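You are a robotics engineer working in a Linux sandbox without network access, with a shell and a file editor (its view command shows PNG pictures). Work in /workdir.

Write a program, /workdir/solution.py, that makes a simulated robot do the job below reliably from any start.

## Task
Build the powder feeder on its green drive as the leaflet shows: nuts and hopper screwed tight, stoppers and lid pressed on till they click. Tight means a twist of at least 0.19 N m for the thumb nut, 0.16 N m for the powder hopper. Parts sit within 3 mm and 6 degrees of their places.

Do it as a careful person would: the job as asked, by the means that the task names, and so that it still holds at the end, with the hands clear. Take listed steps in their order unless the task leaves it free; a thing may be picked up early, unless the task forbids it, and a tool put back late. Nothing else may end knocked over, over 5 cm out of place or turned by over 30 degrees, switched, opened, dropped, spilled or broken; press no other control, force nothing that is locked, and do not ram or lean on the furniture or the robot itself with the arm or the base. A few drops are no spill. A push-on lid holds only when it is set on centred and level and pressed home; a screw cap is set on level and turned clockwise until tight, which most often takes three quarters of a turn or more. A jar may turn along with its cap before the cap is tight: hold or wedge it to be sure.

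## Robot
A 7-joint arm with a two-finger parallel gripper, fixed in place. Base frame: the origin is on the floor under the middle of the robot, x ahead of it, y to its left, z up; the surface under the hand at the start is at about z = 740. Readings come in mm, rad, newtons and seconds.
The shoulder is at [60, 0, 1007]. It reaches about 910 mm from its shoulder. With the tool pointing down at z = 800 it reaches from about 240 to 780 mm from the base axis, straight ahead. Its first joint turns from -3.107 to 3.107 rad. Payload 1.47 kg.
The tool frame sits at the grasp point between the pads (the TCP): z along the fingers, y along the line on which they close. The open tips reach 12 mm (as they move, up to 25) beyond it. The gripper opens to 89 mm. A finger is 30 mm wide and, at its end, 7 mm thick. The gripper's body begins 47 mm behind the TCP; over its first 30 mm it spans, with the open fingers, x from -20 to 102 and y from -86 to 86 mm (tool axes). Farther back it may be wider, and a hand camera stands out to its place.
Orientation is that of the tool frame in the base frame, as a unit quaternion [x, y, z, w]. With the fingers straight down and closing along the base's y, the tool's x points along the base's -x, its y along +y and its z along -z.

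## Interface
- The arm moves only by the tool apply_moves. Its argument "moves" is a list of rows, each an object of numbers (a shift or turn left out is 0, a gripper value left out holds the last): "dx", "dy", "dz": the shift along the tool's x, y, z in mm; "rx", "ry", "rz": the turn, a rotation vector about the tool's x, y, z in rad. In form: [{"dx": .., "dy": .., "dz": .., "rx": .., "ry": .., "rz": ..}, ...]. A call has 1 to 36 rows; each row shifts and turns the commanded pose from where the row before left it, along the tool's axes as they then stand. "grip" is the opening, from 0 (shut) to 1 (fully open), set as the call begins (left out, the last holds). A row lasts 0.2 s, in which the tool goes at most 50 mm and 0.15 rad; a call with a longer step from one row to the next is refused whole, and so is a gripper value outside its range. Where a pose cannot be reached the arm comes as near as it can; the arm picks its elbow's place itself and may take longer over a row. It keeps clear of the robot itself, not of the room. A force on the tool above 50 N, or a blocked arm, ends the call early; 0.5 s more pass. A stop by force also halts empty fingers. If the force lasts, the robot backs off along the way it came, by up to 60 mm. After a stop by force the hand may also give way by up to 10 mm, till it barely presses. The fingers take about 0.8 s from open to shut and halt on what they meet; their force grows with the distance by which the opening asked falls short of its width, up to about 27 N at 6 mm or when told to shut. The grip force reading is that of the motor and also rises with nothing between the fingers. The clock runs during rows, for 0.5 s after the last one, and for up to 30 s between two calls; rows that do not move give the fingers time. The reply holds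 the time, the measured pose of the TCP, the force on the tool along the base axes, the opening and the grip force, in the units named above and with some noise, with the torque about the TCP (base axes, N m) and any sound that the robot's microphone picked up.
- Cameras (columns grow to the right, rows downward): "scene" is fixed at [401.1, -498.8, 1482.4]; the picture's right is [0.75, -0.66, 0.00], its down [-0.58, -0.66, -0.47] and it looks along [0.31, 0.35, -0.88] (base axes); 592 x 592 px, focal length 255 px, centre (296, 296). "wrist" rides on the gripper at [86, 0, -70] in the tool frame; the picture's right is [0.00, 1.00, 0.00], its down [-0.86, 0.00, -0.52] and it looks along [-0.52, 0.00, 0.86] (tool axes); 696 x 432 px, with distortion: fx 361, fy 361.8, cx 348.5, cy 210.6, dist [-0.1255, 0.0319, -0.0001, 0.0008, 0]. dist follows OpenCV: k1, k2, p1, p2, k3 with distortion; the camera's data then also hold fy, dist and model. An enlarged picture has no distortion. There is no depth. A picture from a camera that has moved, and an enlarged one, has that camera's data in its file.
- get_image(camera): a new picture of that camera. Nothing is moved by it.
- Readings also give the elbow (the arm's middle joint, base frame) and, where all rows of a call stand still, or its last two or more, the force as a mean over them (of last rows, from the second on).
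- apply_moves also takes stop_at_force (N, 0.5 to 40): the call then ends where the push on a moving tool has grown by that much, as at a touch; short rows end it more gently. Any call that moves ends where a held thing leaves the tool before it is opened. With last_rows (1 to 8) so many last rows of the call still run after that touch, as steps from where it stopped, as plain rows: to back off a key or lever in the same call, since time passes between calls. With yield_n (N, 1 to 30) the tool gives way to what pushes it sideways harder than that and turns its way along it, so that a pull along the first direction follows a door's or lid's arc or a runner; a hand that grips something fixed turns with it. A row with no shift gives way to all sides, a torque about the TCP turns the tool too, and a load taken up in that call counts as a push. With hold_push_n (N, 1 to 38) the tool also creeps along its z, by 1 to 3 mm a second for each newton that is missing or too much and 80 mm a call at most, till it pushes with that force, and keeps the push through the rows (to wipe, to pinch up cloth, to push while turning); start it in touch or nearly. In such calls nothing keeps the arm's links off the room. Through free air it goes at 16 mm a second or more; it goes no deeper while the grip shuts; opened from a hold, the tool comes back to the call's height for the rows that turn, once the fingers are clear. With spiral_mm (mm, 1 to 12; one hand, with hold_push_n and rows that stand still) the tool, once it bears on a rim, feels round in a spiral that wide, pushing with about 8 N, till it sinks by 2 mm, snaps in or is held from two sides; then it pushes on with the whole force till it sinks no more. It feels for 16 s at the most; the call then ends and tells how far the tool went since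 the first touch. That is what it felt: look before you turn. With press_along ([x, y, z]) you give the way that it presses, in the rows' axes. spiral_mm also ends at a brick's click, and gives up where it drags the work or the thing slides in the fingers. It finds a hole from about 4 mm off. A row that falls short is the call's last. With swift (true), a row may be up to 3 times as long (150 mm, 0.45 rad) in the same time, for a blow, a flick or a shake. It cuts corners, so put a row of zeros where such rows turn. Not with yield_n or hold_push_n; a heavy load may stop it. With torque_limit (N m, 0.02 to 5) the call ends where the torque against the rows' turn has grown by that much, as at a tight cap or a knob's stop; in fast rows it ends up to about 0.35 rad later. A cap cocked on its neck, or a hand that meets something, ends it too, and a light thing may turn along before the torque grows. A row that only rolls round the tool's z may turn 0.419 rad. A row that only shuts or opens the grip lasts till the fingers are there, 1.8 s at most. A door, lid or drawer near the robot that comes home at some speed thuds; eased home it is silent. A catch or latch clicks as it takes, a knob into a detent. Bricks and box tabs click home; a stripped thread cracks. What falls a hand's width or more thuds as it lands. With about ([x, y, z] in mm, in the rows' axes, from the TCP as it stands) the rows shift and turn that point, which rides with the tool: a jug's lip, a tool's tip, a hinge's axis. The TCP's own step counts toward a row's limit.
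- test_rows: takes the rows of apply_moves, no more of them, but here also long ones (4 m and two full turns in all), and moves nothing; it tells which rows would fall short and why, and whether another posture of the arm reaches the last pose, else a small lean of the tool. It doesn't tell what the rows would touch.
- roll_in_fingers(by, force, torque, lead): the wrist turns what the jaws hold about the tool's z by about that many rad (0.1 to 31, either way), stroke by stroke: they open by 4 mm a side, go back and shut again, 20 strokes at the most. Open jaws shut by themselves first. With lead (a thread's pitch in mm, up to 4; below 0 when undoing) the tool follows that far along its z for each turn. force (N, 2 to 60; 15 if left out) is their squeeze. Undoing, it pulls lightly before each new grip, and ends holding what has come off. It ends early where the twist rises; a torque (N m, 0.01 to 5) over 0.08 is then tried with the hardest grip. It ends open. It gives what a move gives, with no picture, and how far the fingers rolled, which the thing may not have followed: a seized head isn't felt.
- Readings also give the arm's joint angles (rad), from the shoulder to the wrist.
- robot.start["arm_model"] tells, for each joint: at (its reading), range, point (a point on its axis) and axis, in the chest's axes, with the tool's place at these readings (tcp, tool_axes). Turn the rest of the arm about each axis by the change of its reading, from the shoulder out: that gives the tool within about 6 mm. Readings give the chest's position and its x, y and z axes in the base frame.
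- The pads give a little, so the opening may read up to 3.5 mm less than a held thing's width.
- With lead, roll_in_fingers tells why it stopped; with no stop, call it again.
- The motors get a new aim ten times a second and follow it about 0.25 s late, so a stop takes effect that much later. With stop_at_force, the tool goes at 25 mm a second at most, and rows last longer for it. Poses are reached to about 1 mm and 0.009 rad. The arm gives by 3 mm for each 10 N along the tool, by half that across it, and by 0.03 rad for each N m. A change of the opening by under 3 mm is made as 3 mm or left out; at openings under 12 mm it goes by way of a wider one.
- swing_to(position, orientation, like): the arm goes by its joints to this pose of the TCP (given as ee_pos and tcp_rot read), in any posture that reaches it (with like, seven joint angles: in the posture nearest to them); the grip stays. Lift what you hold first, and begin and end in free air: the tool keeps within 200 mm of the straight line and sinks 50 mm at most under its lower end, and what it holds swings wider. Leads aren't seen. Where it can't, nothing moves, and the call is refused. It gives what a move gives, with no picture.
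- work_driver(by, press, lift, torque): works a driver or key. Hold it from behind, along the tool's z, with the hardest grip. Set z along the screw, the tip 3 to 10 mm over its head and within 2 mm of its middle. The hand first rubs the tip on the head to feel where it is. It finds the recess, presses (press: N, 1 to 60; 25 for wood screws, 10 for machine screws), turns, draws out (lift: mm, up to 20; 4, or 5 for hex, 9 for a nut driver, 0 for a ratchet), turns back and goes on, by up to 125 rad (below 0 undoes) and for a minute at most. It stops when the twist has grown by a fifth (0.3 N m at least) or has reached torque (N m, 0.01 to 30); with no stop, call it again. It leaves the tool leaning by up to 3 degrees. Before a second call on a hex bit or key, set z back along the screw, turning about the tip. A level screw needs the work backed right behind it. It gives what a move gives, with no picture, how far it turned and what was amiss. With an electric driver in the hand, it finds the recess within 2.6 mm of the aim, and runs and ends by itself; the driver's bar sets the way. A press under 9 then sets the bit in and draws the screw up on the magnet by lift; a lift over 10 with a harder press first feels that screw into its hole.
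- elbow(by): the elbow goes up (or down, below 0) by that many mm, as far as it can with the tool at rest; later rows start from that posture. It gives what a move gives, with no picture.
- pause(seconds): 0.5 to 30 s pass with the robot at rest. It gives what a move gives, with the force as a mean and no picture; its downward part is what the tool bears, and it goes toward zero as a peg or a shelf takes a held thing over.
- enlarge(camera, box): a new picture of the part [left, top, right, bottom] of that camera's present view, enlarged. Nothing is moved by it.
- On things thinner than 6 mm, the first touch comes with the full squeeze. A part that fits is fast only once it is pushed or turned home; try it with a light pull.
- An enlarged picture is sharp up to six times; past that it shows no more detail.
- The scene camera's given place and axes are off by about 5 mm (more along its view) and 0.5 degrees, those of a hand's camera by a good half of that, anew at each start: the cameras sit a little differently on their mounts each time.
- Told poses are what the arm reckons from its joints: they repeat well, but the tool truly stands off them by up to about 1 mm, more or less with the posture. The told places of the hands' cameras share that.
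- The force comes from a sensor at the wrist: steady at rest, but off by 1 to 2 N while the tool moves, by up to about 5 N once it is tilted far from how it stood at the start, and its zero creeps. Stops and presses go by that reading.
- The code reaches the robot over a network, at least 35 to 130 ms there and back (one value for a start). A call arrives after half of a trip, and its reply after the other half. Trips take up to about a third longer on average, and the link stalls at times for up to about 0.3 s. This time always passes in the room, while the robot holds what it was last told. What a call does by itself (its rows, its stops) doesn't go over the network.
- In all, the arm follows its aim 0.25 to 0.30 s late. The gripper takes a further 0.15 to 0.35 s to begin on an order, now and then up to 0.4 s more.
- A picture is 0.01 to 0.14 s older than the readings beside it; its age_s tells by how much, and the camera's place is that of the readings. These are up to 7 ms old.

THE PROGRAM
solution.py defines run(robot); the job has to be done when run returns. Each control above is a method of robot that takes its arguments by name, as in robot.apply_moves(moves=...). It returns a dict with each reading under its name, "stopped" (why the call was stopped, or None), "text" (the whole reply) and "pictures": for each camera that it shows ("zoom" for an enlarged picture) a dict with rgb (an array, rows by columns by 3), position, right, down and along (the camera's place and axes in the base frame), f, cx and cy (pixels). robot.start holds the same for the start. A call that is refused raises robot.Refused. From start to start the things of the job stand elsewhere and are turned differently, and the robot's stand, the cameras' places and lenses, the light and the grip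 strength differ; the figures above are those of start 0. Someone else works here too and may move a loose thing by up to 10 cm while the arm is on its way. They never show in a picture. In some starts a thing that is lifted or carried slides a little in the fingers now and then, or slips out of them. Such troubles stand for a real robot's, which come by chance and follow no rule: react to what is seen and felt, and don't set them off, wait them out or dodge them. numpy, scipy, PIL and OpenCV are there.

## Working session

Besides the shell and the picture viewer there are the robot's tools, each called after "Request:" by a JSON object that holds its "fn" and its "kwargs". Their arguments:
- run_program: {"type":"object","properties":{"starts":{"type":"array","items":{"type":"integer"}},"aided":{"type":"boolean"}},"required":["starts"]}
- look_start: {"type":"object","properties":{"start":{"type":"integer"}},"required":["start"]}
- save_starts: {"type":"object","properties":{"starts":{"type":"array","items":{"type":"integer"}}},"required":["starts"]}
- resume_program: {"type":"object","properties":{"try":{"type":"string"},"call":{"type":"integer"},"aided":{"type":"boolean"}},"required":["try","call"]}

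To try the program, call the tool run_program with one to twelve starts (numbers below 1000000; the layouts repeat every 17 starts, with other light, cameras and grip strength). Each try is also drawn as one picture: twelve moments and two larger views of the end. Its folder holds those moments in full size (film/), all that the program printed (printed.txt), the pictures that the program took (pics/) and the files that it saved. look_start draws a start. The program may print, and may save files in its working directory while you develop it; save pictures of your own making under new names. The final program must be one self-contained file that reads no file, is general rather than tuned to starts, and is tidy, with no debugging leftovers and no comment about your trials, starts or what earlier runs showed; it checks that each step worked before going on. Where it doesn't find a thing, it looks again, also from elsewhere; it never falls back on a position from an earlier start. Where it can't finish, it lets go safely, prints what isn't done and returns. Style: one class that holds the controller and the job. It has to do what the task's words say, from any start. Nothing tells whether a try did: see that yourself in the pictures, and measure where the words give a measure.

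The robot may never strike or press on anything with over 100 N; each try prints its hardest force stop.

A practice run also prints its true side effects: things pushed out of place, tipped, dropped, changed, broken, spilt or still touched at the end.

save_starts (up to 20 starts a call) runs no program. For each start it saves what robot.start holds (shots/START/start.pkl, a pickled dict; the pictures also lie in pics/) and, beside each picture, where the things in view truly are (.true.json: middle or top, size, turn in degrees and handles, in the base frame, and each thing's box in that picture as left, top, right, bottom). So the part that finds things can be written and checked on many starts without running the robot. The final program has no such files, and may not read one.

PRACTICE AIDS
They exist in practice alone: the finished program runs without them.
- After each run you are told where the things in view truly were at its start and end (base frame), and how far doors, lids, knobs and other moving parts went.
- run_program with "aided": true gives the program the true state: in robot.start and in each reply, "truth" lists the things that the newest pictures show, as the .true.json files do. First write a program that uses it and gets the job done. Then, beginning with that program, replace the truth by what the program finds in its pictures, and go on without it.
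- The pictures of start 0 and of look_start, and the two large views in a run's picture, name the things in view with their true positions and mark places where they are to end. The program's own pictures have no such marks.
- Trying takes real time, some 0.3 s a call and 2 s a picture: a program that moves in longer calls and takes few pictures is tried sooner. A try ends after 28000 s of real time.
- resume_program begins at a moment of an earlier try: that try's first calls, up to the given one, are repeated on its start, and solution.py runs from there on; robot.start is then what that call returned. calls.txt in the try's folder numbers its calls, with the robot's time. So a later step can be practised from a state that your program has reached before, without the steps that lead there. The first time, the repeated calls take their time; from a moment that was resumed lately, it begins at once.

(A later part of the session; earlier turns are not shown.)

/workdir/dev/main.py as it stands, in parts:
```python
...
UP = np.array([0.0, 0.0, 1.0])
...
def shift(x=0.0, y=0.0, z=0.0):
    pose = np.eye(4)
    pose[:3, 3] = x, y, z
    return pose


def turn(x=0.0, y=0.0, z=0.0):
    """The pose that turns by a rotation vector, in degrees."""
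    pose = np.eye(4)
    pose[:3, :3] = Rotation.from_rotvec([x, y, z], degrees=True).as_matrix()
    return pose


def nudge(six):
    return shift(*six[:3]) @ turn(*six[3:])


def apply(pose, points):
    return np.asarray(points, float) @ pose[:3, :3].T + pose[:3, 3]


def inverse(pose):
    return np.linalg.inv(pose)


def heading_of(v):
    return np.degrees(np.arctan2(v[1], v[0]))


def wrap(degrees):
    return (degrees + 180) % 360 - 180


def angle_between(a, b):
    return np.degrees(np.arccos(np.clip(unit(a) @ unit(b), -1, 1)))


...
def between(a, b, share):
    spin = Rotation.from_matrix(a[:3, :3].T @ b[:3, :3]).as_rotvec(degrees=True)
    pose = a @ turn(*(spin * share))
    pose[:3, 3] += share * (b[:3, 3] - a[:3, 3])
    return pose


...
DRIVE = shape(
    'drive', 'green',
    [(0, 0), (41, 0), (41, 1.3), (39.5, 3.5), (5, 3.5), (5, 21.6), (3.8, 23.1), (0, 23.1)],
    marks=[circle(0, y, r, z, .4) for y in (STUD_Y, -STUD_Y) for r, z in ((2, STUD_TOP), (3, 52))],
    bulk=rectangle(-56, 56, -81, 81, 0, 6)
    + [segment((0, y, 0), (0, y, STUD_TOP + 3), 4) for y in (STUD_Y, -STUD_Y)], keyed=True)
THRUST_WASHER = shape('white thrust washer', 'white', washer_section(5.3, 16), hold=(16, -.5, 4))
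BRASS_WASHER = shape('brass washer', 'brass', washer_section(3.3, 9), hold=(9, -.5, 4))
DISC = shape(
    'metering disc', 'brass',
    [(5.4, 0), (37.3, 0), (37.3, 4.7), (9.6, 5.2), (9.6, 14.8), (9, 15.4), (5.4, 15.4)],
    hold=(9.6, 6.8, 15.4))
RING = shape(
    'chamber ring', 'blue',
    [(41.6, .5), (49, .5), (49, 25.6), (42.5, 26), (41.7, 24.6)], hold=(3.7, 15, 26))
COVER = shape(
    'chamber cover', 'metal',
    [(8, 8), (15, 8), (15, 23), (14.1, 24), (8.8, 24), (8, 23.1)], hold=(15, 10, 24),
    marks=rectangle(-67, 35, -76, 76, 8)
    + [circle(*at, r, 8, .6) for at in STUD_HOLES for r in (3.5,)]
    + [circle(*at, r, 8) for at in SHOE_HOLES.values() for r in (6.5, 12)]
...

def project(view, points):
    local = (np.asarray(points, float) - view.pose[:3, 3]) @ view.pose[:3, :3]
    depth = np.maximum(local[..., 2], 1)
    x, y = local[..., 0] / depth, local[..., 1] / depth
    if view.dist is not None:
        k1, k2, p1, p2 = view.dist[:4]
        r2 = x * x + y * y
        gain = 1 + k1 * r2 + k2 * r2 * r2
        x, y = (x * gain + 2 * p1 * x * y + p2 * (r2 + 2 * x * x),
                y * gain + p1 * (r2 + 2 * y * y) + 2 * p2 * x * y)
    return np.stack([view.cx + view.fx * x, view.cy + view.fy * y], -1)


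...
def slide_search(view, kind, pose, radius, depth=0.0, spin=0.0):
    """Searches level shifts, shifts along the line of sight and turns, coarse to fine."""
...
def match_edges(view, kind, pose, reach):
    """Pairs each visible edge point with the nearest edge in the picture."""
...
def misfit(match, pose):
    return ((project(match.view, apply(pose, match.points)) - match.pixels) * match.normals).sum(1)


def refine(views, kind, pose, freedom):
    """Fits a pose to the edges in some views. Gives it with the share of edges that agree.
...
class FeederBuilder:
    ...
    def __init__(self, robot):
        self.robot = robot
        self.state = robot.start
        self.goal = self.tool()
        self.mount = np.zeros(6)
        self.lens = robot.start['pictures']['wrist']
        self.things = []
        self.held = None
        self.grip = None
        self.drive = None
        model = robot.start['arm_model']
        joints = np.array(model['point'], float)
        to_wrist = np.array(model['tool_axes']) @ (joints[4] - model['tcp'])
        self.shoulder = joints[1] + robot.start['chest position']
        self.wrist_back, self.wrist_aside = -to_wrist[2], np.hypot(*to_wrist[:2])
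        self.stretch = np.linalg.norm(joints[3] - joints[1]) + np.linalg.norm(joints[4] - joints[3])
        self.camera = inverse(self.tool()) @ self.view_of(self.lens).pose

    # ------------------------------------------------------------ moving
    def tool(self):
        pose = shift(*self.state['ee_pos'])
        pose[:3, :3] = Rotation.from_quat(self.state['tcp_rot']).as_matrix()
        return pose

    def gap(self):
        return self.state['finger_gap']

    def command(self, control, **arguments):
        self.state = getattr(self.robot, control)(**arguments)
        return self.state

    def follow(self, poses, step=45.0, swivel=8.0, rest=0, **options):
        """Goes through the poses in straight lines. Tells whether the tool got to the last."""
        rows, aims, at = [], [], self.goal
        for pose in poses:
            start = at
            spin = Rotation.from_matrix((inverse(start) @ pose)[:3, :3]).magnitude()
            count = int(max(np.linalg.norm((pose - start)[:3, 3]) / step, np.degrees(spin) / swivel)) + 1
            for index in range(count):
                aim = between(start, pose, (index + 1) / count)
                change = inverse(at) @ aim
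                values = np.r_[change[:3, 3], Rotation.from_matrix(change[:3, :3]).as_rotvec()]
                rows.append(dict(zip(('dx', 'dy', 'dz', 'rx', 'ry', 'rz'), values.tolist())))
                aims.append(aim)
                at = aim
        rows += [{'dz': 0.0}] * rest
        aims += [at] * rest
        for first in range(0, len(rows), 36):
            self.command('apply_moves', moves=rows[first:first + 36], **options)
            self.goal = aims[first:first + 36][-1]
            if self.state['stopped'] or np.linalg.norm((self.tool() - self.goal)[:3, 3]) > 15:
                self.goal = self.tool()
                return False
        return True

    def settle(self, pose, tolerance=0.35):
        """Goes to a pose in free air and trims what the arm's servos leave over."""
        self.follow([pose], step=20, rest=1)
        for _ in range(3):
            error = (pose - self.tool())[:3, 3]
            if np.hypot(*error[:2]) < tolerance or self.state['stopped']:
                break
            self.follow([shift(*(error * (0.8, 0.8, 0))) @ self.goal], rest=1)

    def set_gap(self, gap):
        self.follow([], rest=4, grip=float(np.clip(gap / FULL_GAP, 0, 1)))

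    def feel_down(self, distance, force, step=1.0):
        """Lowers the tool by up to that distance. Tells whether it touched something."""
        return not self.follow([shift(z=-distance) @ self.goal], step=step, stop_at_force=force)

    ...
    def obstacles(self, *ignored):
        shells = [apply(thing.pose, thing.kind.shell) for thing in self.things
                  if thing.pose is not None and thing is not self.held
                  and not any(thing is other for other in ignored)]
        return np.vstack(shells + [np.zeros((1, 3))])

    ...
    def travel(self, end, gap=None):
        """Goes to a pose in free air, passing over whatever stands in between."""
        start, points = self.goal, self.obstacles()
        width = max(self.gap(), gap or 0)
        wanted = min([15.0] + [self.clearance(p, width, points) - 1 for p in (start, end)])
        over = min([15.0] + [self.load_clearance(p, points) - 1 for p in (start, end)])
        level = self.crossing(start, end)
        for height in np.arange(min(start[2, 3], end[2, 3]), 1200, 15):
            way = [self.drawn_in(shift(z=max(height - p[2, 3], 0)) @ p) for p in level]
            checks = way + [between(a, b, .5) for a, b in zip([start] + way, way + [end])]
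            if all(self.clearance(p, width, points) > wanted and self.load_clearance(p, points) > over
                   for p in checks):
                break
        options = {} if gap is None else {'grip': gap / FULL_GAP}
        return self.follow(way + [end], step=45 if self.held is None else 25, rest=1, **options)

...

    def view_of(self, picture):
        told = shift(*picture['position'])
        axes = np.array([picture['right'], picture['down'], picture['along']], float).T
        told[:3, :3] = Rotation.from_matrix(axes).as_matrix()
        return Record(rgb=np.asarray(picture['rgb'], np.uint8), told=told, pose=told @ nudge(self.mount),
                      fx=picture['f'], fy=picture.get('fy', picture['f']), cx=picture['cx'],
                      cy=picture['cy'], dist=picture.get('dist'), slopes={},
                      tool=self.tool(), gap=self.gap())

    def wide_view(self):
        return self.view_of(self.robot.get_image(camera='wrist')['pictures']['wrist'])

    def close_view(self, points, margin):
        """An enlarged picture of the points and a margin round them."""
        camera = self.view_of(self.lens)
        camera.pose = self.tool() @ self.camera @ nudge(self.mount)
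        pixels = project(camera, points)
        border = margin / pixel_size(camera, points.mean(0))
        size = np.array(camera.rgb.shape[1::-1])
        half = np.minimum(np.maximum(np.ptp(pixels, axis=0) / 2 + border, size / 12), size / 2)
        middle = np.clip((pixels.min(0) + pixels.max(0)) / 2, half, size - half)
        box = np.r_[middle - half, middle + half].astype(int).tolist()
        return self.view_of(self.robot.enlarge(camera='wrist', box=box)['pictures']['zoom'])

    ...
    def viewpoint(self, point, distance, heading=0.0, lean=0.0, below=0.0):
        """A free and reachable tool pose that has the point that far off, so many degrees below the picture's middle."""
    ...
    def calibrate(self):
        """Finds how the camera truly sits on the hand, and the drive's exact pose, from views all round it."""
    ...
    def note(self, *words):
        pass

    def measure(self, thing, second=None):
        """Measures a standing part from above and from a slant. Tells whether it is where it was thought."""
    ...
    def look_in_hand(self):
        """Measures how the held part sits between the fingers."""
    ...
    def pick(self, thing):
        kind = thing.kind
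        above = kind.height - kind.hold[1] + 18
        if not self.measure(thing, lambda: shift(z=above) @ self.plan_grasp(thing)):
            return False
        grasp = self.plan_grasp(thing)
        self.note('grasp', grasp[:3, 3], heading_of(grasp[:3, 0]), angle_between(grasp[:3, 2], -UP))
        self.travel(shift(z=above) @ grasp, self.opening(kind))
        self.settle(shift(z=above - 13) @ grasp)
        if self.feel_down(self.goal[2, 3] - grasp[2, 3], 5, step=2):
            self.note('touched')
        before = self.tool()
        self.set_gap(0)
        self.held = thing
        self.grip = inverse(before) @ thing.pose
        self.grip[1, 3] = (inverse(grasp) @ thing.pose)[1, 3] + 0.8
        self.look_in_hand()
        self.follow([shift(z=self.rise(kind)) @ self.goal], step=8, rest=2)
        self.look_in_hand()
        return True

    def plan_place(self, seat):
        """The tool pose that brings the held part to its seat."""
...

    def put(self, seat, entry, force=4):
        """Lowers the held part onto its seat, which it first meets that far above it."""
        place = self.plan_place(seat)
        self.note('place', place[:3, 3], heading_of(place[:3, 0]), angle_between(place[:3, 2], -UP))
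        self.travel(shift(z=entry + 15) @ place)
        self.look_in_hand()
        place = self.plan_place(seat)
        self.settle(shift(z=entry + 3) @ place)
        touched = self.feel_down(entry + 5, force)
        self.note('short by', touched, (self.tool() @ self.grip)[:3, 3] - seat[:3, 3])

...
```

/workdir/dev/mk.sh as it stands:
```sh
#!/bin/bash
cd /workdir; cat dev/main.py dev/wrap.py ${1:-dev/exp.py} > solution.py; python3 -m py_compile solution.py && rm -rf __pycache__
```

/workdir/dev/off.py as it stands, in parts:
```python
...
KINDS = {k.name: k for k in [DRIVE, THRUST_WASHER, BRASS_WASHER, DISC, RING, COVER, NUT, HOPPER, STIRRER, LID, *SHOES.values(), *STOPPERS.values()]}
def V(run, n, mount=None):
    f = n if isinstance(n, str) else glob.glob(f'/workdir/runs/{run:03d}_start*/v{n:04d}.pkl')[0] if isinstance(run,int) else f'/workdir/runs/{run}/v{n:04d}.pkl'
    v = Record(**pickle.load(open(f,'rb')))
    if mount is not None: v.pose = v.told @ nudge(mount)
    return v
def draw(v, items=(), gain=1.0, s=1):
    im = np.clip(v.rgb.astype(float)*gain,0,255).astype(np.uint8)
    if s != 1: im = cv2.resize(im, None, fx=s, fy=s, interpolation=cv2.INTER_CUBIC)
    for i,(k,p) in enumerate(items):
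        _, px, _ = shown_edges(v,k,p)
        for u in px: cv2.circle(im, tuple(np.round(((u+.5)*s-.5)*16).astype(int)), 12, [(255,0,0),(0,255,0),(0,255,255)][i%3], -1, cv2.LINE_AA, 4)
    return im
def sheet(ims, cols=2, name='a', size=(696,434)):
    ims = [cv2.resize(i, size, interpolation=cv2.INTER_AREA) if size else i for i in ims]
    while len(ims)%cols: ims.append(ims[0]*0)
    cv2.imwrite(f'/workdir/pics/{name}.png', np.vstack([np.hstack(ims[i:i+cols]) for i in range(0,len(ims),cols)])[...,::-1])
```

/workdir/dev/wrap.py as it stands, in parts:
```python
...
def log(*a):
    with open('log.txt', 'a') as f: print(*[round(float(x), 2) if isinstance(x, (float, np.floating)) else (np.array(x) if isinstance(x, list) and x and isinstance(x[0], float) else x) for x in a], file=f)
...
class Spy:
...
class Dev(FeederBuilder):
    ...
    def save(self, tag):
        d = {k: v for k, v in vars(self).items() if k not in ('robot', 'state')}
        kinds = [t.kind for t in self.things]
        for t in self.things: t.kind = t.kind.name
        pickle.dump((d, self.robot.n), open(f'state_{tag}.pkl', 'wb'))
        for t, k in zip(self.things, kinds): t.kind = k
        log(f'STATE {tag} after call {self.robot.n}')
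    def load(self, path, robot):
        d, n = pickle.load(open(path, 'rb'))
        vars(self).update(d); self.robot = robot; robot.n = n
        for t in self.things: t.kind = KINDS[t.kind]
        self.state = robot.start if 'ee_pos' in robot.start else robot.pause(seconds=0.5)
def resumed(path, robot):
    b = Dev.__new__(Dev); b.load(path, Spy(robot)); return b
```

```bash
cd /workdir && cat > dev/exp.py <<'E'
def get(b, k, i=0): return [t for t in b.things if t.kind is k][i]
def run(robot):
    b = resumed('/workdir/runs/010_start0/state_cal.pkl', robot)
    t = get(b, THRUST_WASHER)
    p = b.viewpoint(apply(t.pose, (0, 0, 4)), 150, below=0)
    for k, off in enumerate([None, (0, 60, 0), (0, -60, 0), (-50, 0, 20), (0, 0, 50), (0, 5, 0), (0, -5, 0)]):
        if off: b.follow([shift(*off) @ p])
        b.travel(p)
        log('goal', p[:3, 3])
        for i in range(4):
            r = robot.enlarge(camera='wrist', box=[260, 160, 436, 270]); pic = r['pictures']['zoom']; v = b.view_of(pic)
            if k == 0 and i == 0: log({a: c for a, c in pic.items() if a != 'rgb'}, list(r), r['text'], {a: c for a, c in b.lens.items() if a != 'rgb'})
            q, _ = slide_search(v, t.kind, t.pose, 4); q, s = refine([v], t.kind, q, (2, 2, 0, 0, 0, 0))
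            log('   cam', v.told[:3, 3], 'age', pic.get('age_s'), 'fit', q[:3, 3], s)
            b.command('pause', seconds=0.5 if i < 2 else 2)
E
dev/mk.sh
```

```text
(no output)
```

Request:
{"fn": "resume_program", "kwargs": {"try": "010_start0", "call": 19}}

```text
start 0: the program ran to its end; ended at 107 s after 69 calls; force stops 0; side effects: none; picture: runs/012_start0/film.png
truly, at the start (base frame, mm): white thrust washer middle [712.0, 85.0, 771.0], turned 90.0 degrees; metering disc middle [776.0, -376.0, 748.0], turned 104.0 degrees; chamber ring middle [716.0, -252.0, 753.0], turned 110.0 degrees; chamber cover middle [575.0, -285.0, 752.0], turned -81.0 degrees; brass washer middle [660.0, 80.0, 771.0], turned 90.0 degrees; spreader shoe middle [608.0, 80.0, 760.0], turned 90.0 degrees; suction shoe middle [608.0, 130.0, 760.0], turned 90.0 degrees; stirrer middle [785.0, 120.0, 795.0], turned 90.0 degrees; thumb nut middle [702.0, 187.0, 770.0], turned 90.0 degrees; thumb nut middle [655.0, 199.0, 770.0], turned 98.0 degrees; gas stopper middle [608.0, 180.0, 768.0], turned 90.0 degrees; outlet stopper middle [608.0, 230.0, 768.0], turned 90.0 degrees; powder hopper middle [550.0, -454.0, 788.0], turned -87.0 degrees; hopper lid middle [891.0, 184.0, 757.0], turned 69.0 degrees
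truly, at the end (base frame, mm): white thrust washer middle [712.0, 85.0, 771.0], turned 90.0 degrees; metering disc middle [776.0, -376.0, 748.0], turned 104.0 degrees; chamber ring middle [716.0, -252.0, 753.0], turned 110.0 degrees; chamber cover middle [575.0, -285.0, 752.0], turned -81.0 degrees; brass washer middle [660.0, 80.0, 771.0], turned 90.0 degrees; brass washer middle [660.0, 130.0, 771.0], turned 90.0 degrees; spreader shoe middle [608.0, 80.0, 760.0], turned 90.0 degrees; suction shoe middle [608.0, 130.0, 760.0], turned 90.0 degrees; stirrer middle [785.0, 120.0, 795.0], turned 90.0 degrees; thumb nut middle [702.0, 187.0, 770.0], turned 90.0 degrees; thumb nut middle [655.0, 199.0, 770.0], turned 98.0 degrees; outlet stopper middle [608.0, 230.0, 768.0], turned 90.0 degrees; powder hopper middle [550.0, -454.0, 788.0], turned -87.0 degrees; hopper lid middle [891.0, 184.0, 757.0], turned 69.0 degrees; feeder leaflet middle [963.0, -111.0, 873.0], turned -86.0 degrees
```

```bash
cd /workdir && sed -e 's/ F \[.*//' runs/012_start0/log.txt | cut -c1-900
```

```text
  #20  {'moves': 15} t 36.6 [703.2  82.6 829.4]
goal [702.98  83.09 830.97]
{'position': array([788.1,  93.2, 899.4]), 'right': array([ 0.13, -0.99,  0.  ]), 'down': array([-0.85, -0.11,  0.52]), 'along': array([-0.52, -0.07, -0.85]), 'f': 1412.1, 'cx': 350.3, 'cy': 199.6, 'age_s': 0.076} ['stopped', 'text', '3.91 times; it has an f, cx and cy of its own', 'pictures'] 3.91 times; it has an f, cx and cy of its own {'position': array([ 318.3,  -64.1, 1115.9]), 'right': array([-0.,  1., -0.]), 'down': array([0.86, 0.  , 0.52]), 'along': array([ 0.52, -0.  , -0.86]), 'f': 361.0, 'cx': 348.5, 'cy': 210.6, 'fy': 361.8, 'dist': array([-0.13,  0.03, -0.  ,  0.  ,  0.  ]), 'model': 'radial', 'age_s':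 0.079}
   cam [788.1  93.2 899.4] age 0.08 fit [711.21  83.33 769.  ] 0.78
  #21 pause {'seconds': 0.5} t 37.9 [703.1  82.5 829.5]
   cam [788.1  93.2 899.4] age 0.08 fit [711.28  83.36 769.  ] 0.77
  #22 pause {'seconds': 0.5} t 39.1 [703.2  82.5 829.5]
   cam [788.1  93.2 899.4] age 0.09 fit [711.28  83.39 769.  ] 0.79
  #23 pause {'seconds': 2} t 41.8 [703.1  82.5 829.5]
   cam [788.1  93.2 899.4] age 0.07 fit [711.28  83.35 769.  ] 0.77
  #24 pause {'seconds': 2} t 44.5 [703.2  82.5 829.5]
  #25  {'moves': 2} t 45.6 [703.6 143.1 829.7]
  #26  {'moves': 5} t 47.3 [703.3  82.7 829.9]
goal [702.98  83.09 830.97]
   cam [788.3  93.3 899.9] age 0.1 fit [711.27  83.19 769.  ] 0.76
  #27 pause {'seconds': 0.5} t 48.5 [703.3  82.7 830. ]
   cam [788.3  93.4 899.9] age 0.07 fit [711.27  83.34 769.  ] 0.77
  #28 pause {'seconds': 0.5} t 49.7 [703.3  82.7 830. ]
   cam [788.3  93.4 899.9] age 0.07 fit [711.27  83.34 769.  ] 0.76
  #29 pause {'seconds': 2} t 52.4 [703.3  82.7 830. ]
   cam [788.3  93.4 899.9] age 0.07 fit [711.27  83.33 769.  ] 0.76
  #30 pause {'seconds': 2} t 55.1 [703.3  82.7 830. ]
  #31  {'moves': 2} t 56.1 [703.5  23.6 830.3]
  #32  {'moves': 5} t 57.8 [704.   82.8 829.6]
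goal [702.98  83.09 830.97]
   cam [788.6  93.5 899.6] age 0.07 fit [711.23  83.37 769.  ] 0.78
  #33 pause {'seconds': 0.5} t 59.0 [704.   82.7 829.7]
   cam [788.6  93.4 899.7] age 0.06 fit [711.25  83.39 769.  ] 0.77
  #34 pause {'seconds': 0.5} t 60.1 [704.   82.7 829.7]
   cam [788.6  93.4 899.7] age 0.09 fit [711.25  83.38 769.  ] 0.77
  #35 pause {'seconds': 2} t 62.9 [704.   82.7 829.7]
   cam [788.6  93.4 899.7] age 0.09 fit [711.25  83.39 769.  ] 0.78
  #36 pause {'seconds': 2} t 65.6 [704.   82.7 829.7]
  #37  {'moves': 2} t 66.6 [652.3  82.9 850.1]
  #38  {'moves': 5} t 68.2 [703.6  82.9 829.6]
goal [702.98  83.09 830.97]
   cam [788.4  93.5 900. ] age 0.07 fit [711.39  83.32 769.  ] 0.75
  #39 pause {'seconds': 0.5} t 69.4 [703.4  82.9 829.5]
   cam [788.3  93.5 900. ] age 0.07 fit [711.44  83.37 769.  ] 0.78
  #40 pause {'seconds': 0.5} t 70.6 [703.4  82.9 829.5]
   cam [788.3  93.5 900. ] age 0.09 fit [711.42  83.38 769.  ] 0.77
  #41 pause {'seconds': 2} t 73.6 [703.4  82.9 829.5]
   cam [788.3  93.5 900. ] age 0.09 fit [711.42  83.37 769.  ] 0.75
  #42 pause {'seconds': 2} t 76.3 [703.4  82.9 829.5]
  #43  {'moves': 2} t 77.4 [703.3  82.8 879.6]
  #44  {'moves': 5} t 79.1 [703.3  82.9 829.4]
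goal [702.98  83.09 830.97]
   cam [788.2  93.7 899.8] age 0.07 fit [711.47  83.42 769.  ] 0.76
  #45 pause {'seconds': 0.5} t 80.3 [703.2  82.8 829.5]
   cam [788.1  93.6 900. ] age 0.1 fit [711.38  83.35 769.  ] 0.77
  #46 pause {'seconds': 0.5} t 81.5 [703.2  82.8 829.5]
   cam [788.1  93.6 899.9] age 0.08 fit [711.43  83.34 769.  ] 0.75
  #47 pause {'seconds': 2} t 84.3 [703.2  82.8 829.5]
   cam [788.1  93.6 899.9] age 0.06 fit [711.42  83.33 769.  ] 0.79
  #48 pause {'seconds': 2} t 87.0 [703.2  82.8 829.5]
  #49  {'moves': 1} t 87.8 [702.9  87.7 829.7]
  #50  {'moves': 4} t 89.2 [703.7  83.7 829.7]
goal [702.98  83.09 830.97]
   cam [788.2  94.2 900. ] age 0.1 fit [711.32  83.5  769.  ] 0.78
  #51 pause {'seconds': 0.5} t 90.4 [703.6  83.7 829.6]
   cam [788.1  94.2 899.9] age 0.09 fit [711.25  83.51 769.  ] 0.8
  #52 pause {'seconds': 0.5} t 91.7 [703.6  83.6 829.6]
   cam [788.1  94.2 899.9] age 0.08 fit [711.25  83.5  769.  ] 0.76
  #53 pause {'seconds': 2} t 94.4 [703.6  83.6 829.6]
   cam [788.1  94.2 899.9] age 0.08 fit [711.25  83.51 769.  ] 0.76
  #54 pause {'seconds': 2} t 97.1 [703.6  83.7 829.6]
  #55  {'moves': 1} t 97.9 [703.4  77.7 829.6]
  #56  {'moves': 4} t 99.3 [703.4  82.9 829.8]
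goal [702.98  83.09 830.97]
   cam [788.2  93.5 900.3] age 0.07 fit [711.4   83.42 769.  ] 0.79
  #57 pause {'seconds': 0.5} t 100.5 [703.3  82.8 829.8]
   cam [788.1  93.4 900.3] age 0.07 fit [711.3   83.33 769.  ] 0.78
  #58 pause {'seconds': 0.5} t 101.8 [703.3  82.8 829.8]
   cam [788.1  93.5 900.2] age 0.06 fit [711.36  83.43 769.  ] 0.78
  #59 pause {'seconds': 2} t 104.5 [703.3  82.8 829.8]
   cam [788.1  93.4 900.2] age 0.08 fit [711.36  83.33 769.  ] 0.79
  #60 pause {'seconds': 2} t 107.2 [703.3  82.8 829.8]
```

```bash
cd /workdir && cat > /tmp/t.py <<'E'
from off import *
np.set_printoptions(precision=4, suppress=True, linewidth=200)
s=pickle.load(open('shots/0/start.pkl','rb'))
print(s['tcp_rot'], s['ee_pos'], s['pictures']['wrist']['right'], s['pictures']['wrist']['position'], list(s))
for r,ns in ((10,(3,5,7,9,11,13,15,17,19,21,23,31,33)),(11,(21,23,31,33,35,41,43,45,47,55,57))):
  for n in ns:
    v=V(r,n); c=inverse(v.tool)@v.told
    print(r,n,c[:3,3],Rotation.from_matrix(c[:3,:3]).as_rotvec(degrees=True))
E
dev/py /tmp/t.py
```

```text
[0.0, 1.0, -0.001, 0.0] [405.1, -63.5, 1045.5] [-0.0006  1.     -0.0023] [ 318.3  -64.1 1115.9] ['stopped', 'text', 'time', 'ee_pos', 'tcp_rot', 'wrist_force', 'moment', 'finger_gap', 'finger_force', 'joint angles', 'elbow', 'chest position', 'chest axes', 'pictures', 'arm_model']
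10 3 [ 85.91     0.2454 -70.7023] [-24.3071 -24.3524  87.4769]
10 5 [ 86.0487   0.9373 -70.1908] [-24.4538 -24.2472  87.5406]
10 7 [ 85.869    0.5608 -70.6253] [-24.3613 -24.2785  87.5972]
10 9 [ 85.7105   0.5814 -70.387 ] [-24.4242 -24.318   87.4618]
10 11 [ 85.6103   0.7663 -70.4868] [-24.3538 -24.3077  87.5806]
10 13 [ 86.1891   0.8764 -70.5022] [-24.2821 -24.3293  87.5841]
10 15 [ 87.1337   0.2137 -70.4041] [-24.3163 -24.3375  87.4845]
10 17 [ 85.0545  -0.2183 -70.5574] [-24.4271 -24.3063  87.4928]
10 19 [ 85.9833  -0.6889 -70.1   ] [-24.5068 -24.4623  87.5004]
10 21 [ 85.5078   0.1174 -70.5973] [-24.422  -24.2222  87.6307]
10 23 [ 85.4906   0.5869 -70.7009] [-24.2791 -24.3363  87.6015]
10 31 [ 85.3756   0.631  -70.4902] [-24.3634 -24.2593  87.6525]
10 33 [ 85.6604   0.7683 -70.5903] [-24.368  -24.2507  87.6112]
11 21 [ 85.422    0.8769 -70.5051] [-24.4892 -24.3875  87.591 ]
11 23 [ 85.639    0.7035 -70.7523] [-24.3228 -24.2974  87.5755]
11 31 [ 85.3546   0.5658 -70.6513] [-24.3483 -24.323   87.5774]
11 33 [ 85.3554   0.5654 -70.4513] [-24.3646 -24.3306  87.5847]
11 35 [ 85.7748   1.0842 -70.5682] [-24.3393 -24.3118  87.5827]
11 41 [ 85.9405   0.702  -70.7052] [-24.4373 -24.2542  87.4959]
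11 43 [ 85.2775   0.7925 -70.3051] [-24.4171 -24.2345  87.5895]
11 45 [ 85.9578   0.7858 -70.3722] [-24.2992 -24.3186  87.4913]
11 47 [ 86.1427   0.7323 -70.7889] [-24.3587 -24.2692  87.5134]
11 55 [ 86.0357   0.8726 -70.4048] [-24.3776 -24.36    87.536 ]
11 57 [ 86.0192   0.5977 -70.4059] [-24.3805 -24.2936  87.5121]
```

```bash
cd /workdir && cat > /tmp/t.py <<'E'
from off import *
m=np.array([-0.12,-0.71,-6.82,-0.05,-0.3,0.19])
for r,ns in ((10,(3,5,7,9,11,13,15,17,19,21,23,31,33)),(11,(35,45,47,55,57))):
  for n in ns:
    v=V(r,n); print(n, v.tool[:3,3], v.told[:3,3]-apply(v.tool,(86,0,-70)), end=' | ')
  print()
v0=V(10,7); C=inverse(v0.tool)@v0.told; C[:3,3]=(86,0,-70)
def W(r,n):
    v=V(r,n); R=v.told[:3,:3]@C[:3,:3].T; v.tool[:3,:3]=R; v.told=v.tool@C; v.pose=v.told@nudge(m); return v
views=[W(10,n) for n in (7,9,11,13,15,17,19)]
D=shift(649.4,-80.7,779.5)@turn(z=-.2)
x=np.r_[m,0,0,0,0]
for it in range(3):
    ms=[match_edges(v,DRIVE,D@shift(*x[6:9])@turn(z=x[9]),3 if it==0 else 1.5) for v in views]
    def err(x):
        for q in ms: q.view.pose=q.view.told@nudge(x[:6])
        p=D@shift(*x[6:9])@turn(z=x[9])
        return np.concatenate([misfit(q,p) for q in ms]+[x[:6]/(3,3,6,.4,.4,.4)])
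    r=least_squares(err,x,loss='soft_l1',f_scale=.5)
    x=r.x; err(x)
    print(x, (D@shift(*x[6:9]))[:3,3], [round(float(np.sqrt((misfit(q,D@shift(*x[6:9])@turn(z=x[9]))**2).mean())),2) for q in ms])
m=x[:6]
for r,n in ((10,31),(10,33),(11,31),(11,33),(11,35),(11,55),(11,57)):
  v=W(r,n); k=KINDS[v.held]; p=v.tool@v.grip
  p,_=slide_search(v,k,p,1.5,depth=2); p,s=refine([v],k,p,(2,2,2,2,2,0)); print((inverse(v.tool)@p)[:3,3], v.grip[:3,3], s)
for r,ns in ((10,(21,23)),(11,(21,23)),(11,(45,47))):
  vs=[W(r,n) for n in ns]; k=KINDS[vs[0].hint[0]]; p=vs[0].hint[1]
  p,_=slide_search(vs[0],k,p,3,depth=2)
  for i in range(2): p,s=refine(vs,k,p,(2,2,2,0,0,0))
  print(p[:3,3],s)
E
dev/py /tmp/t.py
```

```text
3 [ 661.6  150.5 1069.9] [-0.31 -0.33  0.6 ] | 5 [ 586.2 -328.2 1070.2] [-0.53 -0.78  0.19] | 7 [605.6 -74.4 928.9] [-0.41 -0.51  0.54] | 9 [676.8 -84.3 863.9] [-0.37 -0.53  0.39] | 11 [639.8 -78.8 972.9] [-0.49 -0.7   0.49] | 13 [639.9 -62.  913.7] [-0.69 -0.57  0.51] | 15 [643.9 -92.3 848.8] [-0.64 -0.96  0.4 ] | 17 [636.3 -96.1 912.8] [-0.81 -0.54  0.55] | 19 [649.2 -65.7 848.4] [-0.68 -0.1   0.1 ] | 21 [650.6  76.5 858.7] [-0.52 -0.18  0.55] | 23 [711.6  82.7 813.5] [-0.43 -0.64  0.71] | 31 [711.3  83.5 791.6] [-0.54 -0.7   0.49] | 33 [711.   83.5 823.1] [-0.24 -0.8   0.59] | 
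35 [648.9 -80.9 840.6] [-0.63 -0.91  0.57] | 45 [ 728.4 -352.1  848. ] [-0.51 -0.62  0.33] | 47 [ 771.4 -376.1  800.8] [-0.51 -0.56  0.78] | 55 [ 770.3 -376.1  775.2] [-0.52 -0.71  0.38] | 57 [ 770.3 -376.6  806.9] [-0.41 -0.46  0.38] | 
[-0.17 -1.24 -6.51 -0.13 -0.31  0.16  0.21 -0.   -0.4   0.02] [649.61 -80.7  779.1 ] [0.66, 0.72, 0.76, 0.75, 0.78, 0.85, 0.78]
[-0.2  -1.21 -6.45 -0.11 -0.29  0.15  0.22 -0.02 -0.41  0.03] [649.62 -80.72 779.09] [0.58, 0.53, 0.51, 0.52, 0.48, 0.53, 0.51]
[-0.22 -1.2  -6.45 -0.11 -0.29  0.15  0.22 -0.02 -0.4   0.02] [649.62 -80.72 779.1 ] [0.58, 0.53, 0.5, 0.52, 0.48, 0.52, 0.51]
[ 0.54  0.2  24.03] [ 0.27 -0.   22.54] 0.6509090909090909
[ 0.57  0.2  24.  ] [ 0.27 -0.   22.54] 0.7527272727272727
[ 1.4   0.27 22.98] [ 0.48  0.8  22.71] 0.6654545454545454
[ 1.45  0.27 22.92] [ 0.48  0.75 22.71] 0.7672727272727272
[ 1.43  0.26 22.94] [ 0.48  0.73 22.71] 0.7127272727272728
[-11.28   0.03  36.31] [-10.58   0.8   34.61] 0.8282828282828283
[-11.11   0.26  36.14] [-10.58   1.05  34.61] 0.8406779661016949
[712.01  83.97 767.88] 0.6327272727272727
[711.76  84.06 767.51] 0.5127272727272727
[ 774.86 -377.4   737.84] 0.7850746268656716
```

```bash
cd /workdir && python3 - <<'E'
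s=open('dev/main.py').read()
s=s.replace("""        self.camera = inverse(self.tool()) @ self.view_of(self.lens).pose
""","""        self.camera = inverse(self.tool()) @ camera_pose(self.lens)
""")
s=s.replace('''def project(view, points):''','''def camera_pose(picture):
    pose = shift(*picture['position'])
    axes = np.array([picture['right'], picture['down'], picture['along']], float).T
    pose[:3, :3] = Rotation.from_matrix(axes).as_matrix()
    return pose


def project(view, points):''')
a=s.index("    def view_of(self, picture):"); b=s.index("    def wide_view(self):")
s=s[:a]+'''    def view_of(self, picture):
        """A hand camera's picture with its pose; the picture's own axes are finer than the tool's reading."""
        tool = self.tool()
        if picture is not self.lens:
            tool[:3, :3] = (camera_pose(picture) @ inverse(self.camera))[:3, :3]
        told = tool @ self.camera
        return Record(rgb=np.asarray(picture['rgb'], np.uint8), told=told, pose=told @ nudge(self.mount),
                      fx=picture['f'], fy=picture.get('fy', picture['f']), cx=picture['cx'],
                      cy=picture['cy'], dist=picture.get('dist'), slopes={}, tool=tool, gap=self.gap())

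'''+s[b:]
s=s.replace("""        camera.pose = self.tool() @ self.camera @ nudge(self.mount)
""","")
s=s.replace("""step=45 if self.held is None else 25, rest=1, **options)""","""step=45 if self.held is None else 25, rest=3, **options)""")
s=s.replace("""        start, points = self.goal, self.obstacles()
""","""        self.goal = between(self.goal, self.tool(), 0.35)
        start, points = self.goal, self.obstacles()
""")
s=s.replace("(inverse(grasp) @ thing.pose)[1, 3] + 0.8","(inverse(grasp) @ thing.pose)[1, 3]")
s=s.replace('''        for pose in poses:
            start = at
            spin = Rotation.from_matrix((inverse(start) @ pose)[:3, :3]).magnitude()
            count = int(max(np.linalg.norm((pose - start)[:3, 3]) / step, np.degrees(spin) / swivel)) + 1
''','''        for pose in poses:
            start = at
            spin = np.degrees(Rotation.from_matrix((inverse(start) @ pose)[:3, :3]).magnitude())
            count = int(max(np.linalg.norm((pose - start)[:3, 3]) / step, spin / swivel) + 0.999)
''')
a=s.index("    def settle(self, pose"); b=s.index("    def set_gap(self")
s=s[:a]+'''    def settle(self, pose, tolerance=0.5):
        """Goes to a pose in free air and trims what the arm's servos leave over."""
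        self.follow([pose], step=20, rest=2)
        for _ in range(3):
            error = (pose - self.tool())[:3, 3]
            if np.hypot(*error[:2]) < tolerance or self.state['stopped']:
                break
            self.follow([shift(*(error * (0.7, 0.7, 0))) @ self.goal], rest=2)

'''+s[b:]
a=s.index("    def put(self, seat"); 
s=s[:a]+'''    def lower(self, place, force, slack=1.0):
        """Feels its way down to a tool pose, on past chamfers. Gives how far above it the tool stays."""
        left = self.tool()[2, 3] - place[2, 3]
        for _ in range(5):
            before = left
            touched = self.feel_down(left + 2.5, force)
            left = self.tool()[2, 3] - place[2, 3]
            if not touched or left < slack or before - left < 0.7:
                break
        return left

    def put(self, seat, entry, force=6):
        """Lowers the held part onto its seat, which it first meets that far above it."""
        place = self.plan_place(seat)
        self.note('place', place[:3, 3], heading_of(place[:3, 0]), angle_between(place[:3, 2], -UP))
        self.travel(shift(z=entry + 15) @ place)
        self.look_in_hand()
        place = self.plan_place(seat)
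        self.settle(shift(z=entry + 3) @ place)
        left = self.lower(place, force)
        self.note('short by', left, (self.tool() @ self.grip)[:3, 3] - seat[:3, 3])
        return left

    def release(self, seat):
        thing = self.held
        thing.pose = seat
        self.set_gap(2 * thing.kind.hold[0] + 7)
        self.held = None
        self.follow([shift(z=thing.kind.height - thing.kind.hold[1] + 20) @ self.goal], step=10)
'''
open('dev/main.py','w').write(s)
w=open('dev/wrap.py').read()
e=open('runs/010_start0/solution.py').read()
ft=e[e.index("NAMES = {'spreader"):e.index("def run(robot):")]
open('dev/wrap.py','w').write(w+ft)
E
cat > dev/exp.py <<'E'
def run(robot):
    b = Dev(Spy(robot))
    from_truth(b)
    b.calibrate(); b.save('cal')
    D = b.drive.pose
    for k, i, seat, entry in [(THRUST_WASHER, 0, D @ shift(z=3.5), 20), (DISC, 0, D @ shift(z=7.5), 16), (RING, 0, D, 14), (COVER, 0, D @ shift(16, 0, 26), 28),
         (BRASS_WASHER, 0, D @ shift(0, 61, 34), 20), (BRASS_WASHER, 1, D @ shift(0, -61, 34), 20)]:
        t = get(b, k, i)
        if not b.pick(t): return
        if b.put(seat, entry) > 3: return
        b.release(seat); b.measure(t); t.pose = seat; b.save(k.name.split()[-1]+str(i))
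E
dev/mk.sh
cat > dev/lg <<'E'
#!/bin/bash
# compact view of the newest (or given) run's log
d=${1:-$(ls -d /workdir/runs/* | tail -1)}; [ -d "$d" ] || d=$(ls -d /workdir/runs/$1* | head -1)
sed -e "s/{'moves': /{/; s/ mean force: \[[^]]*\]//; s/ q3\/7 [-0-9. ]*/ /; s/  */ /g; s/ t [0-9.]* / /" $d/log.txt | grep -v '^ pic'
E
chmod +x dev/lg
```

```text
(no output)
```

Request:
{"fn": "run_program", "kwargs": {"starts": [0], "aided": true}}

```text
start 0: the program ran to its end; ended at 174 s after 108 calls; force stops 0; side effects: pf cover is still touched; picture: runs/013_start0/film.png
truly, at the start (base frame, mm): white thrust washer middle [712.0, 85.0, 771.0], turned 90.0 degrees; metering disc middle [776.0, -376.0, 748.0], turned 104.0 degrees; chamber ring middle [716.0, -252.0, 753.0], turned 110.0 degrees; chamber cover middle [575.0, -285.0, 752.0], turned -81.0 degrees; brass washer middle [660.0, 80.0, 771.0], turned 90.0 degrees; spreader shoe middle [608.0, 80.0, 760.0], turned 90.0 degrees; suction shoe middle [608.0, 130.0, 760.0], turned 90.0 degrees; stirrer middle [785.0, 120.0, 795.0], turned 90.0 degrees; thumb nut middle [702.0, 187.0, 770.0], turned 90.0 degrees; thumb nut middle [655.0, 199.0, 770.0], turned 98.0 degrees; gas stopper middle [608.0, 180.0, 768.0], turned 90.0 degrees; outlet stopper middle [608.0, 230.0, 768.0], turned 90.0 degrees; powder hopper middle [550.0, -454.0, 788.0], turned -87.0 degrees; hopper lid middle [891.0, 184.0, 757.0], turned 69.0 degrees
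truly, at the end (base frame, mm): metering disc middle [650.0, -80.0, 796.0], turned 123.0 degrees; chamber ring middle [651.0, -80.0, 793.0], turned 101.0 degrees; chamber cover middle [651.0, -80.0, 826.0], turned -90.0 degrees; brass washer middle [660.0, 80.0, 771.0], turned 90.0 degrees; brass washer middle [660.0, 130.0, 771.0], turned 90.0 degrees; spreader shoe middle [608.0, 80.0, 760.0], turned 90.0 degrees; suction shoe middle [608.0, 130.0, 760.0], turned 90.0 degrees; stirrer middle [785.0, 120.0, 795.0], turned 90.0 degrees; thumb nut middle [702.0, 187.0, 770.0], turned 90.0 degrees; thumb nut middle [655.0, 199.0, 770.0], turned 98.0 degrees; gas stopper middle [608.0, 180.0, 768.0], turned 90.0 degrees; powder hopper middle [550.0, -454.0, 788.0], turned -87.0 degrees; hopper lid middle [891.0, 184.0, 757.0], turned 69.0 degrees; feeder leaflet middle [963.0, -111.0, 873.0], turned -86.0 degrees; knurled nut middle [664.0, -511.0, 766.0], turned 90.0 degrees; brass bush middle [616.0, -511.0, 764.0], turned 90.0 degrees
```

```bash
cd /workdir && dev/lg | grep -v '^ #' | cut -c1-200; dev/lg | grep -E 'stopp|TOUCH' | cut -c1-220
```

```text
cal [647.98 -81.25 773.53] 0.04 0.92
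cal [645.89 -80.69 774.23] 6.91 0.78
cal [646.29 -80.87 774.25] 0.1 0.8
cal [647.84 -77.92 774.44] 0.12 0.84
cal [650.77 -77.44 774.48] 0.11 0.73
cal [647.39 -83.32 774.36] 0.11 0.83
cal [650.3 -84.11 774.68] 0.03 0.82
mount [ 1.06 -0.88 -5.62 -0.1 -0.42 0.33] [649.61 -80.8 779.07] -0.38 [0.52 3.15 0.57 0.51 0.51 0.59 0.54]
STATE cal after call 19
first white thrust washer [711.92 83.58 767.6 ] 0.87
second white thrust washer [711.94 83.97 767.85] 0.0 0.35
grasp [711.94 83.97 791.43] 7.33 0.0
in hand white thrust washer [0.11 0.31 0.23] [-0.18 -0.25 -0. ] 0.68
in hand white thrust washer [0.33 0.29 0. ] [-0. -0. -0.] 0.64
in hand white thrust washer [0.06 0.01 0.26] [-0.23 -0.29 -0. ] 0.77
in hand white thrust washer [ 0.32 -0. -0. ] [-0. -0. -0.] 0.75
place [649.71 -80.42 806.12] -23.04 0.23
in hand white thrust washer [0.15 0.03 0.2 ] [-0.21 -0.23 -0. ] 0.77
in hand white thrust washer [0.34 0.03 0. ] [ 0. -0. 0.] 0.75
short by 1.98 [-0.14 0.03 1.98]
first white thrust washer [649.51 -80.89 782.83] 0.72
second white thrust washer [649.62 -80.4 782.64] -0.38 0.37
STATE washer0 after call 45
first metering disc [ 774.97 -377.68 737.53] 0.95
second metering disc [ 774.91 -377.59 738.14] 0.0 0.66
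grasp [ 771.74 -375.92 773.59] -27.85 24.0
in hand metering disc [-0.65 0.11 0.37] [ 0.08 -0.29 0.03] 0.84
in hand metering disc [-0.22 0.12 -0.1 ] [-0. -0. -0.] 0.82
in hand metering disc [-0.6 -0.01 0.36] [ 0.07 -0.05 0.03] 0.81
in hand metering disc [-0.23 0.01 -0.1 ] [-0. -0. -0.] 0.74
place [645.99 -79.9 822.23] -7.96 23.88
in hand metering disc [-0.63 0.06 0.38] [-0.05 -0.07 -0.02] 0.81
in hand metering disc [-0.23 0.04 -0.1 ] [-0. -0. -0.] 0.78
short by 0.27 [ 0.23 -0.3 0.26]
first metering disc [649.97 -80.87 785.66] 0.96
second metering disc [649.81 -80.67 786.99] -0.38 0.5
STATE disc0 after call 66
first chamber ring [ 714.89 -253.67 738.41] 0.96
second chamber ring [ 714.89 -253.57 738.32] 0.0 0.79
grasp [ 731.25 -211.33 777.68] -21.18 0.0
in hand chamber ring [ 0.64 -1.23 -0.06] [ 0.14 -0.16 0. ] 0.82
in hand chamber ring [ 0.66 -1.19 -0. ] [ 0. -0. 0.] 0.81
in hand chamber ring [ 0.64 0.01 -0.1 ] [ 0.02 -0.11 -0. ] 0.88
in hand chamber ring [0.61 0.08 0. ] [-0. -0. -0.] 0.88
place [673.06 -43.27 818.46] -31.47 0.16
in hand chamber ring [ 0.64 -0.09 -0.09] [0.18 0.06 0. ] 0.88
in hand chamber ring [ 0.61 -0.03 0. ] [-0. 0. 0.] 0.86
short by -0.46 [-0.33 0.03 -0.25]
first chamber ring [650.32 -81.08 778.45] 0.87
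second chamber ring [650.28 -80.94 778.55] -0.38 0.67
STATE ring0 after call 89
first chamber cover [ 590.43 -283.44 738.3 ] 0.88
second chamber cover [ 590.42 -283.34 738.67] 8.88 0.84
grasp [ 590.42 -283.34 772.89] -78.12 0.0
in hand chamber cover [-0.38 0.26 0.15] [0.01 0.03 0.07] 0.86
in hand chamber cover [-0.3 0.22 -0. ] [-0. 0. 0.09] 0.86
in hand chamber cover [-0.04 0.05 0.11] [ 0.06 0.11 -0.04] 0.87
in hand chamber cover [ 0. 0.03 -0. ] [ 0. -0. -0.03] 0.85
place [665.74 -81.56 839.51] -87.44 0.26
in hand chamber cover [-0.05 -0.05 0.11] [0.14 0.09 0.03] 0.85
in hand chamber cover [ 0. -0.06 0. ] [-0. 0. 0.01] 0.85
short by 7.69 [ 0.58 -0.58 7.69]
 #38 {26, 'stop_at_force': 6} [649.5 -80.4 808.1] F [0.2 0. 0.8] Mz 0.01 gap 31.6 stopped in row 26: TOUCH
 #39 {5, 'stop_at_force': 6} [649.5 -80.4 808.1] F [0.2 0. 0.9] Mz 0.01 gap 31.6 stopped in row 5: TOUCH
 #107 {33, 'stop_at_force': 6} [666.4 -82.1 847.2] F [-0.1 0. -1.5] Mz -0.01 gap 28.9 stopped in row 28: TOUCH
 #108 {11, 'stop_at_force': 6} [666.3 -82.1 847.2] F [-0.2 -0.1 -1.4] Mz -0.01 gap 28.9 stopped in row 6: TOUCH
```

```bash
cd /workdir && grep -n 'pic' runs/013_start0/log.txt | awk '{printf "%s ", $3}'; cat > /tmp/t.py <<'E'
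from off import *
vs=[V(13,n) for n in (21,23)]
k=THRUST_WASHER
p=shift(711.94,83.97,767.85)
ims=[draw(v,[(k,p)],1.3) for v in vs]
for v in vs:
    q,_=slide_search(v,k,p,2,depth=2); print(q[:3,3], refine([v],k,q,(2,2,.1,0,0,0))[0][:3,3], v.tool[:3,3])
import glob
ns=sorted(int(f[-8:-4]) for f in glob.glob('runs/013_start0/v*.pkl'))
for n in ns[-1:]+[ns[-7]]:
    v=V(13,n); ims.append(draw(v,[(KINDS[v.hint[0]],v.hint[1])],1.2))
sheet(ims)
E
dev/py /tmp/t.py
```

```text
v0003 v0005 v0007 v0009 v0011 v0013 v0015 v0017 v0019 v0021 v0023 v0029 v0031 v0033 v0043 v0045 v0047 v0049 v0054 v0056 v0058 v0064 v0066 v0068 v0070 v0075 v0077 v0079 v0087 v0089 v0091 v0093 v0098 v0100 v0102 [711.94  83.59 767.85] [711.93  83.58 767.68] [649.9  76.1 859.6]
[711.94  83.97 767.85] [711.97  83.96 767.88] [711.4  83.4 813.9]
```

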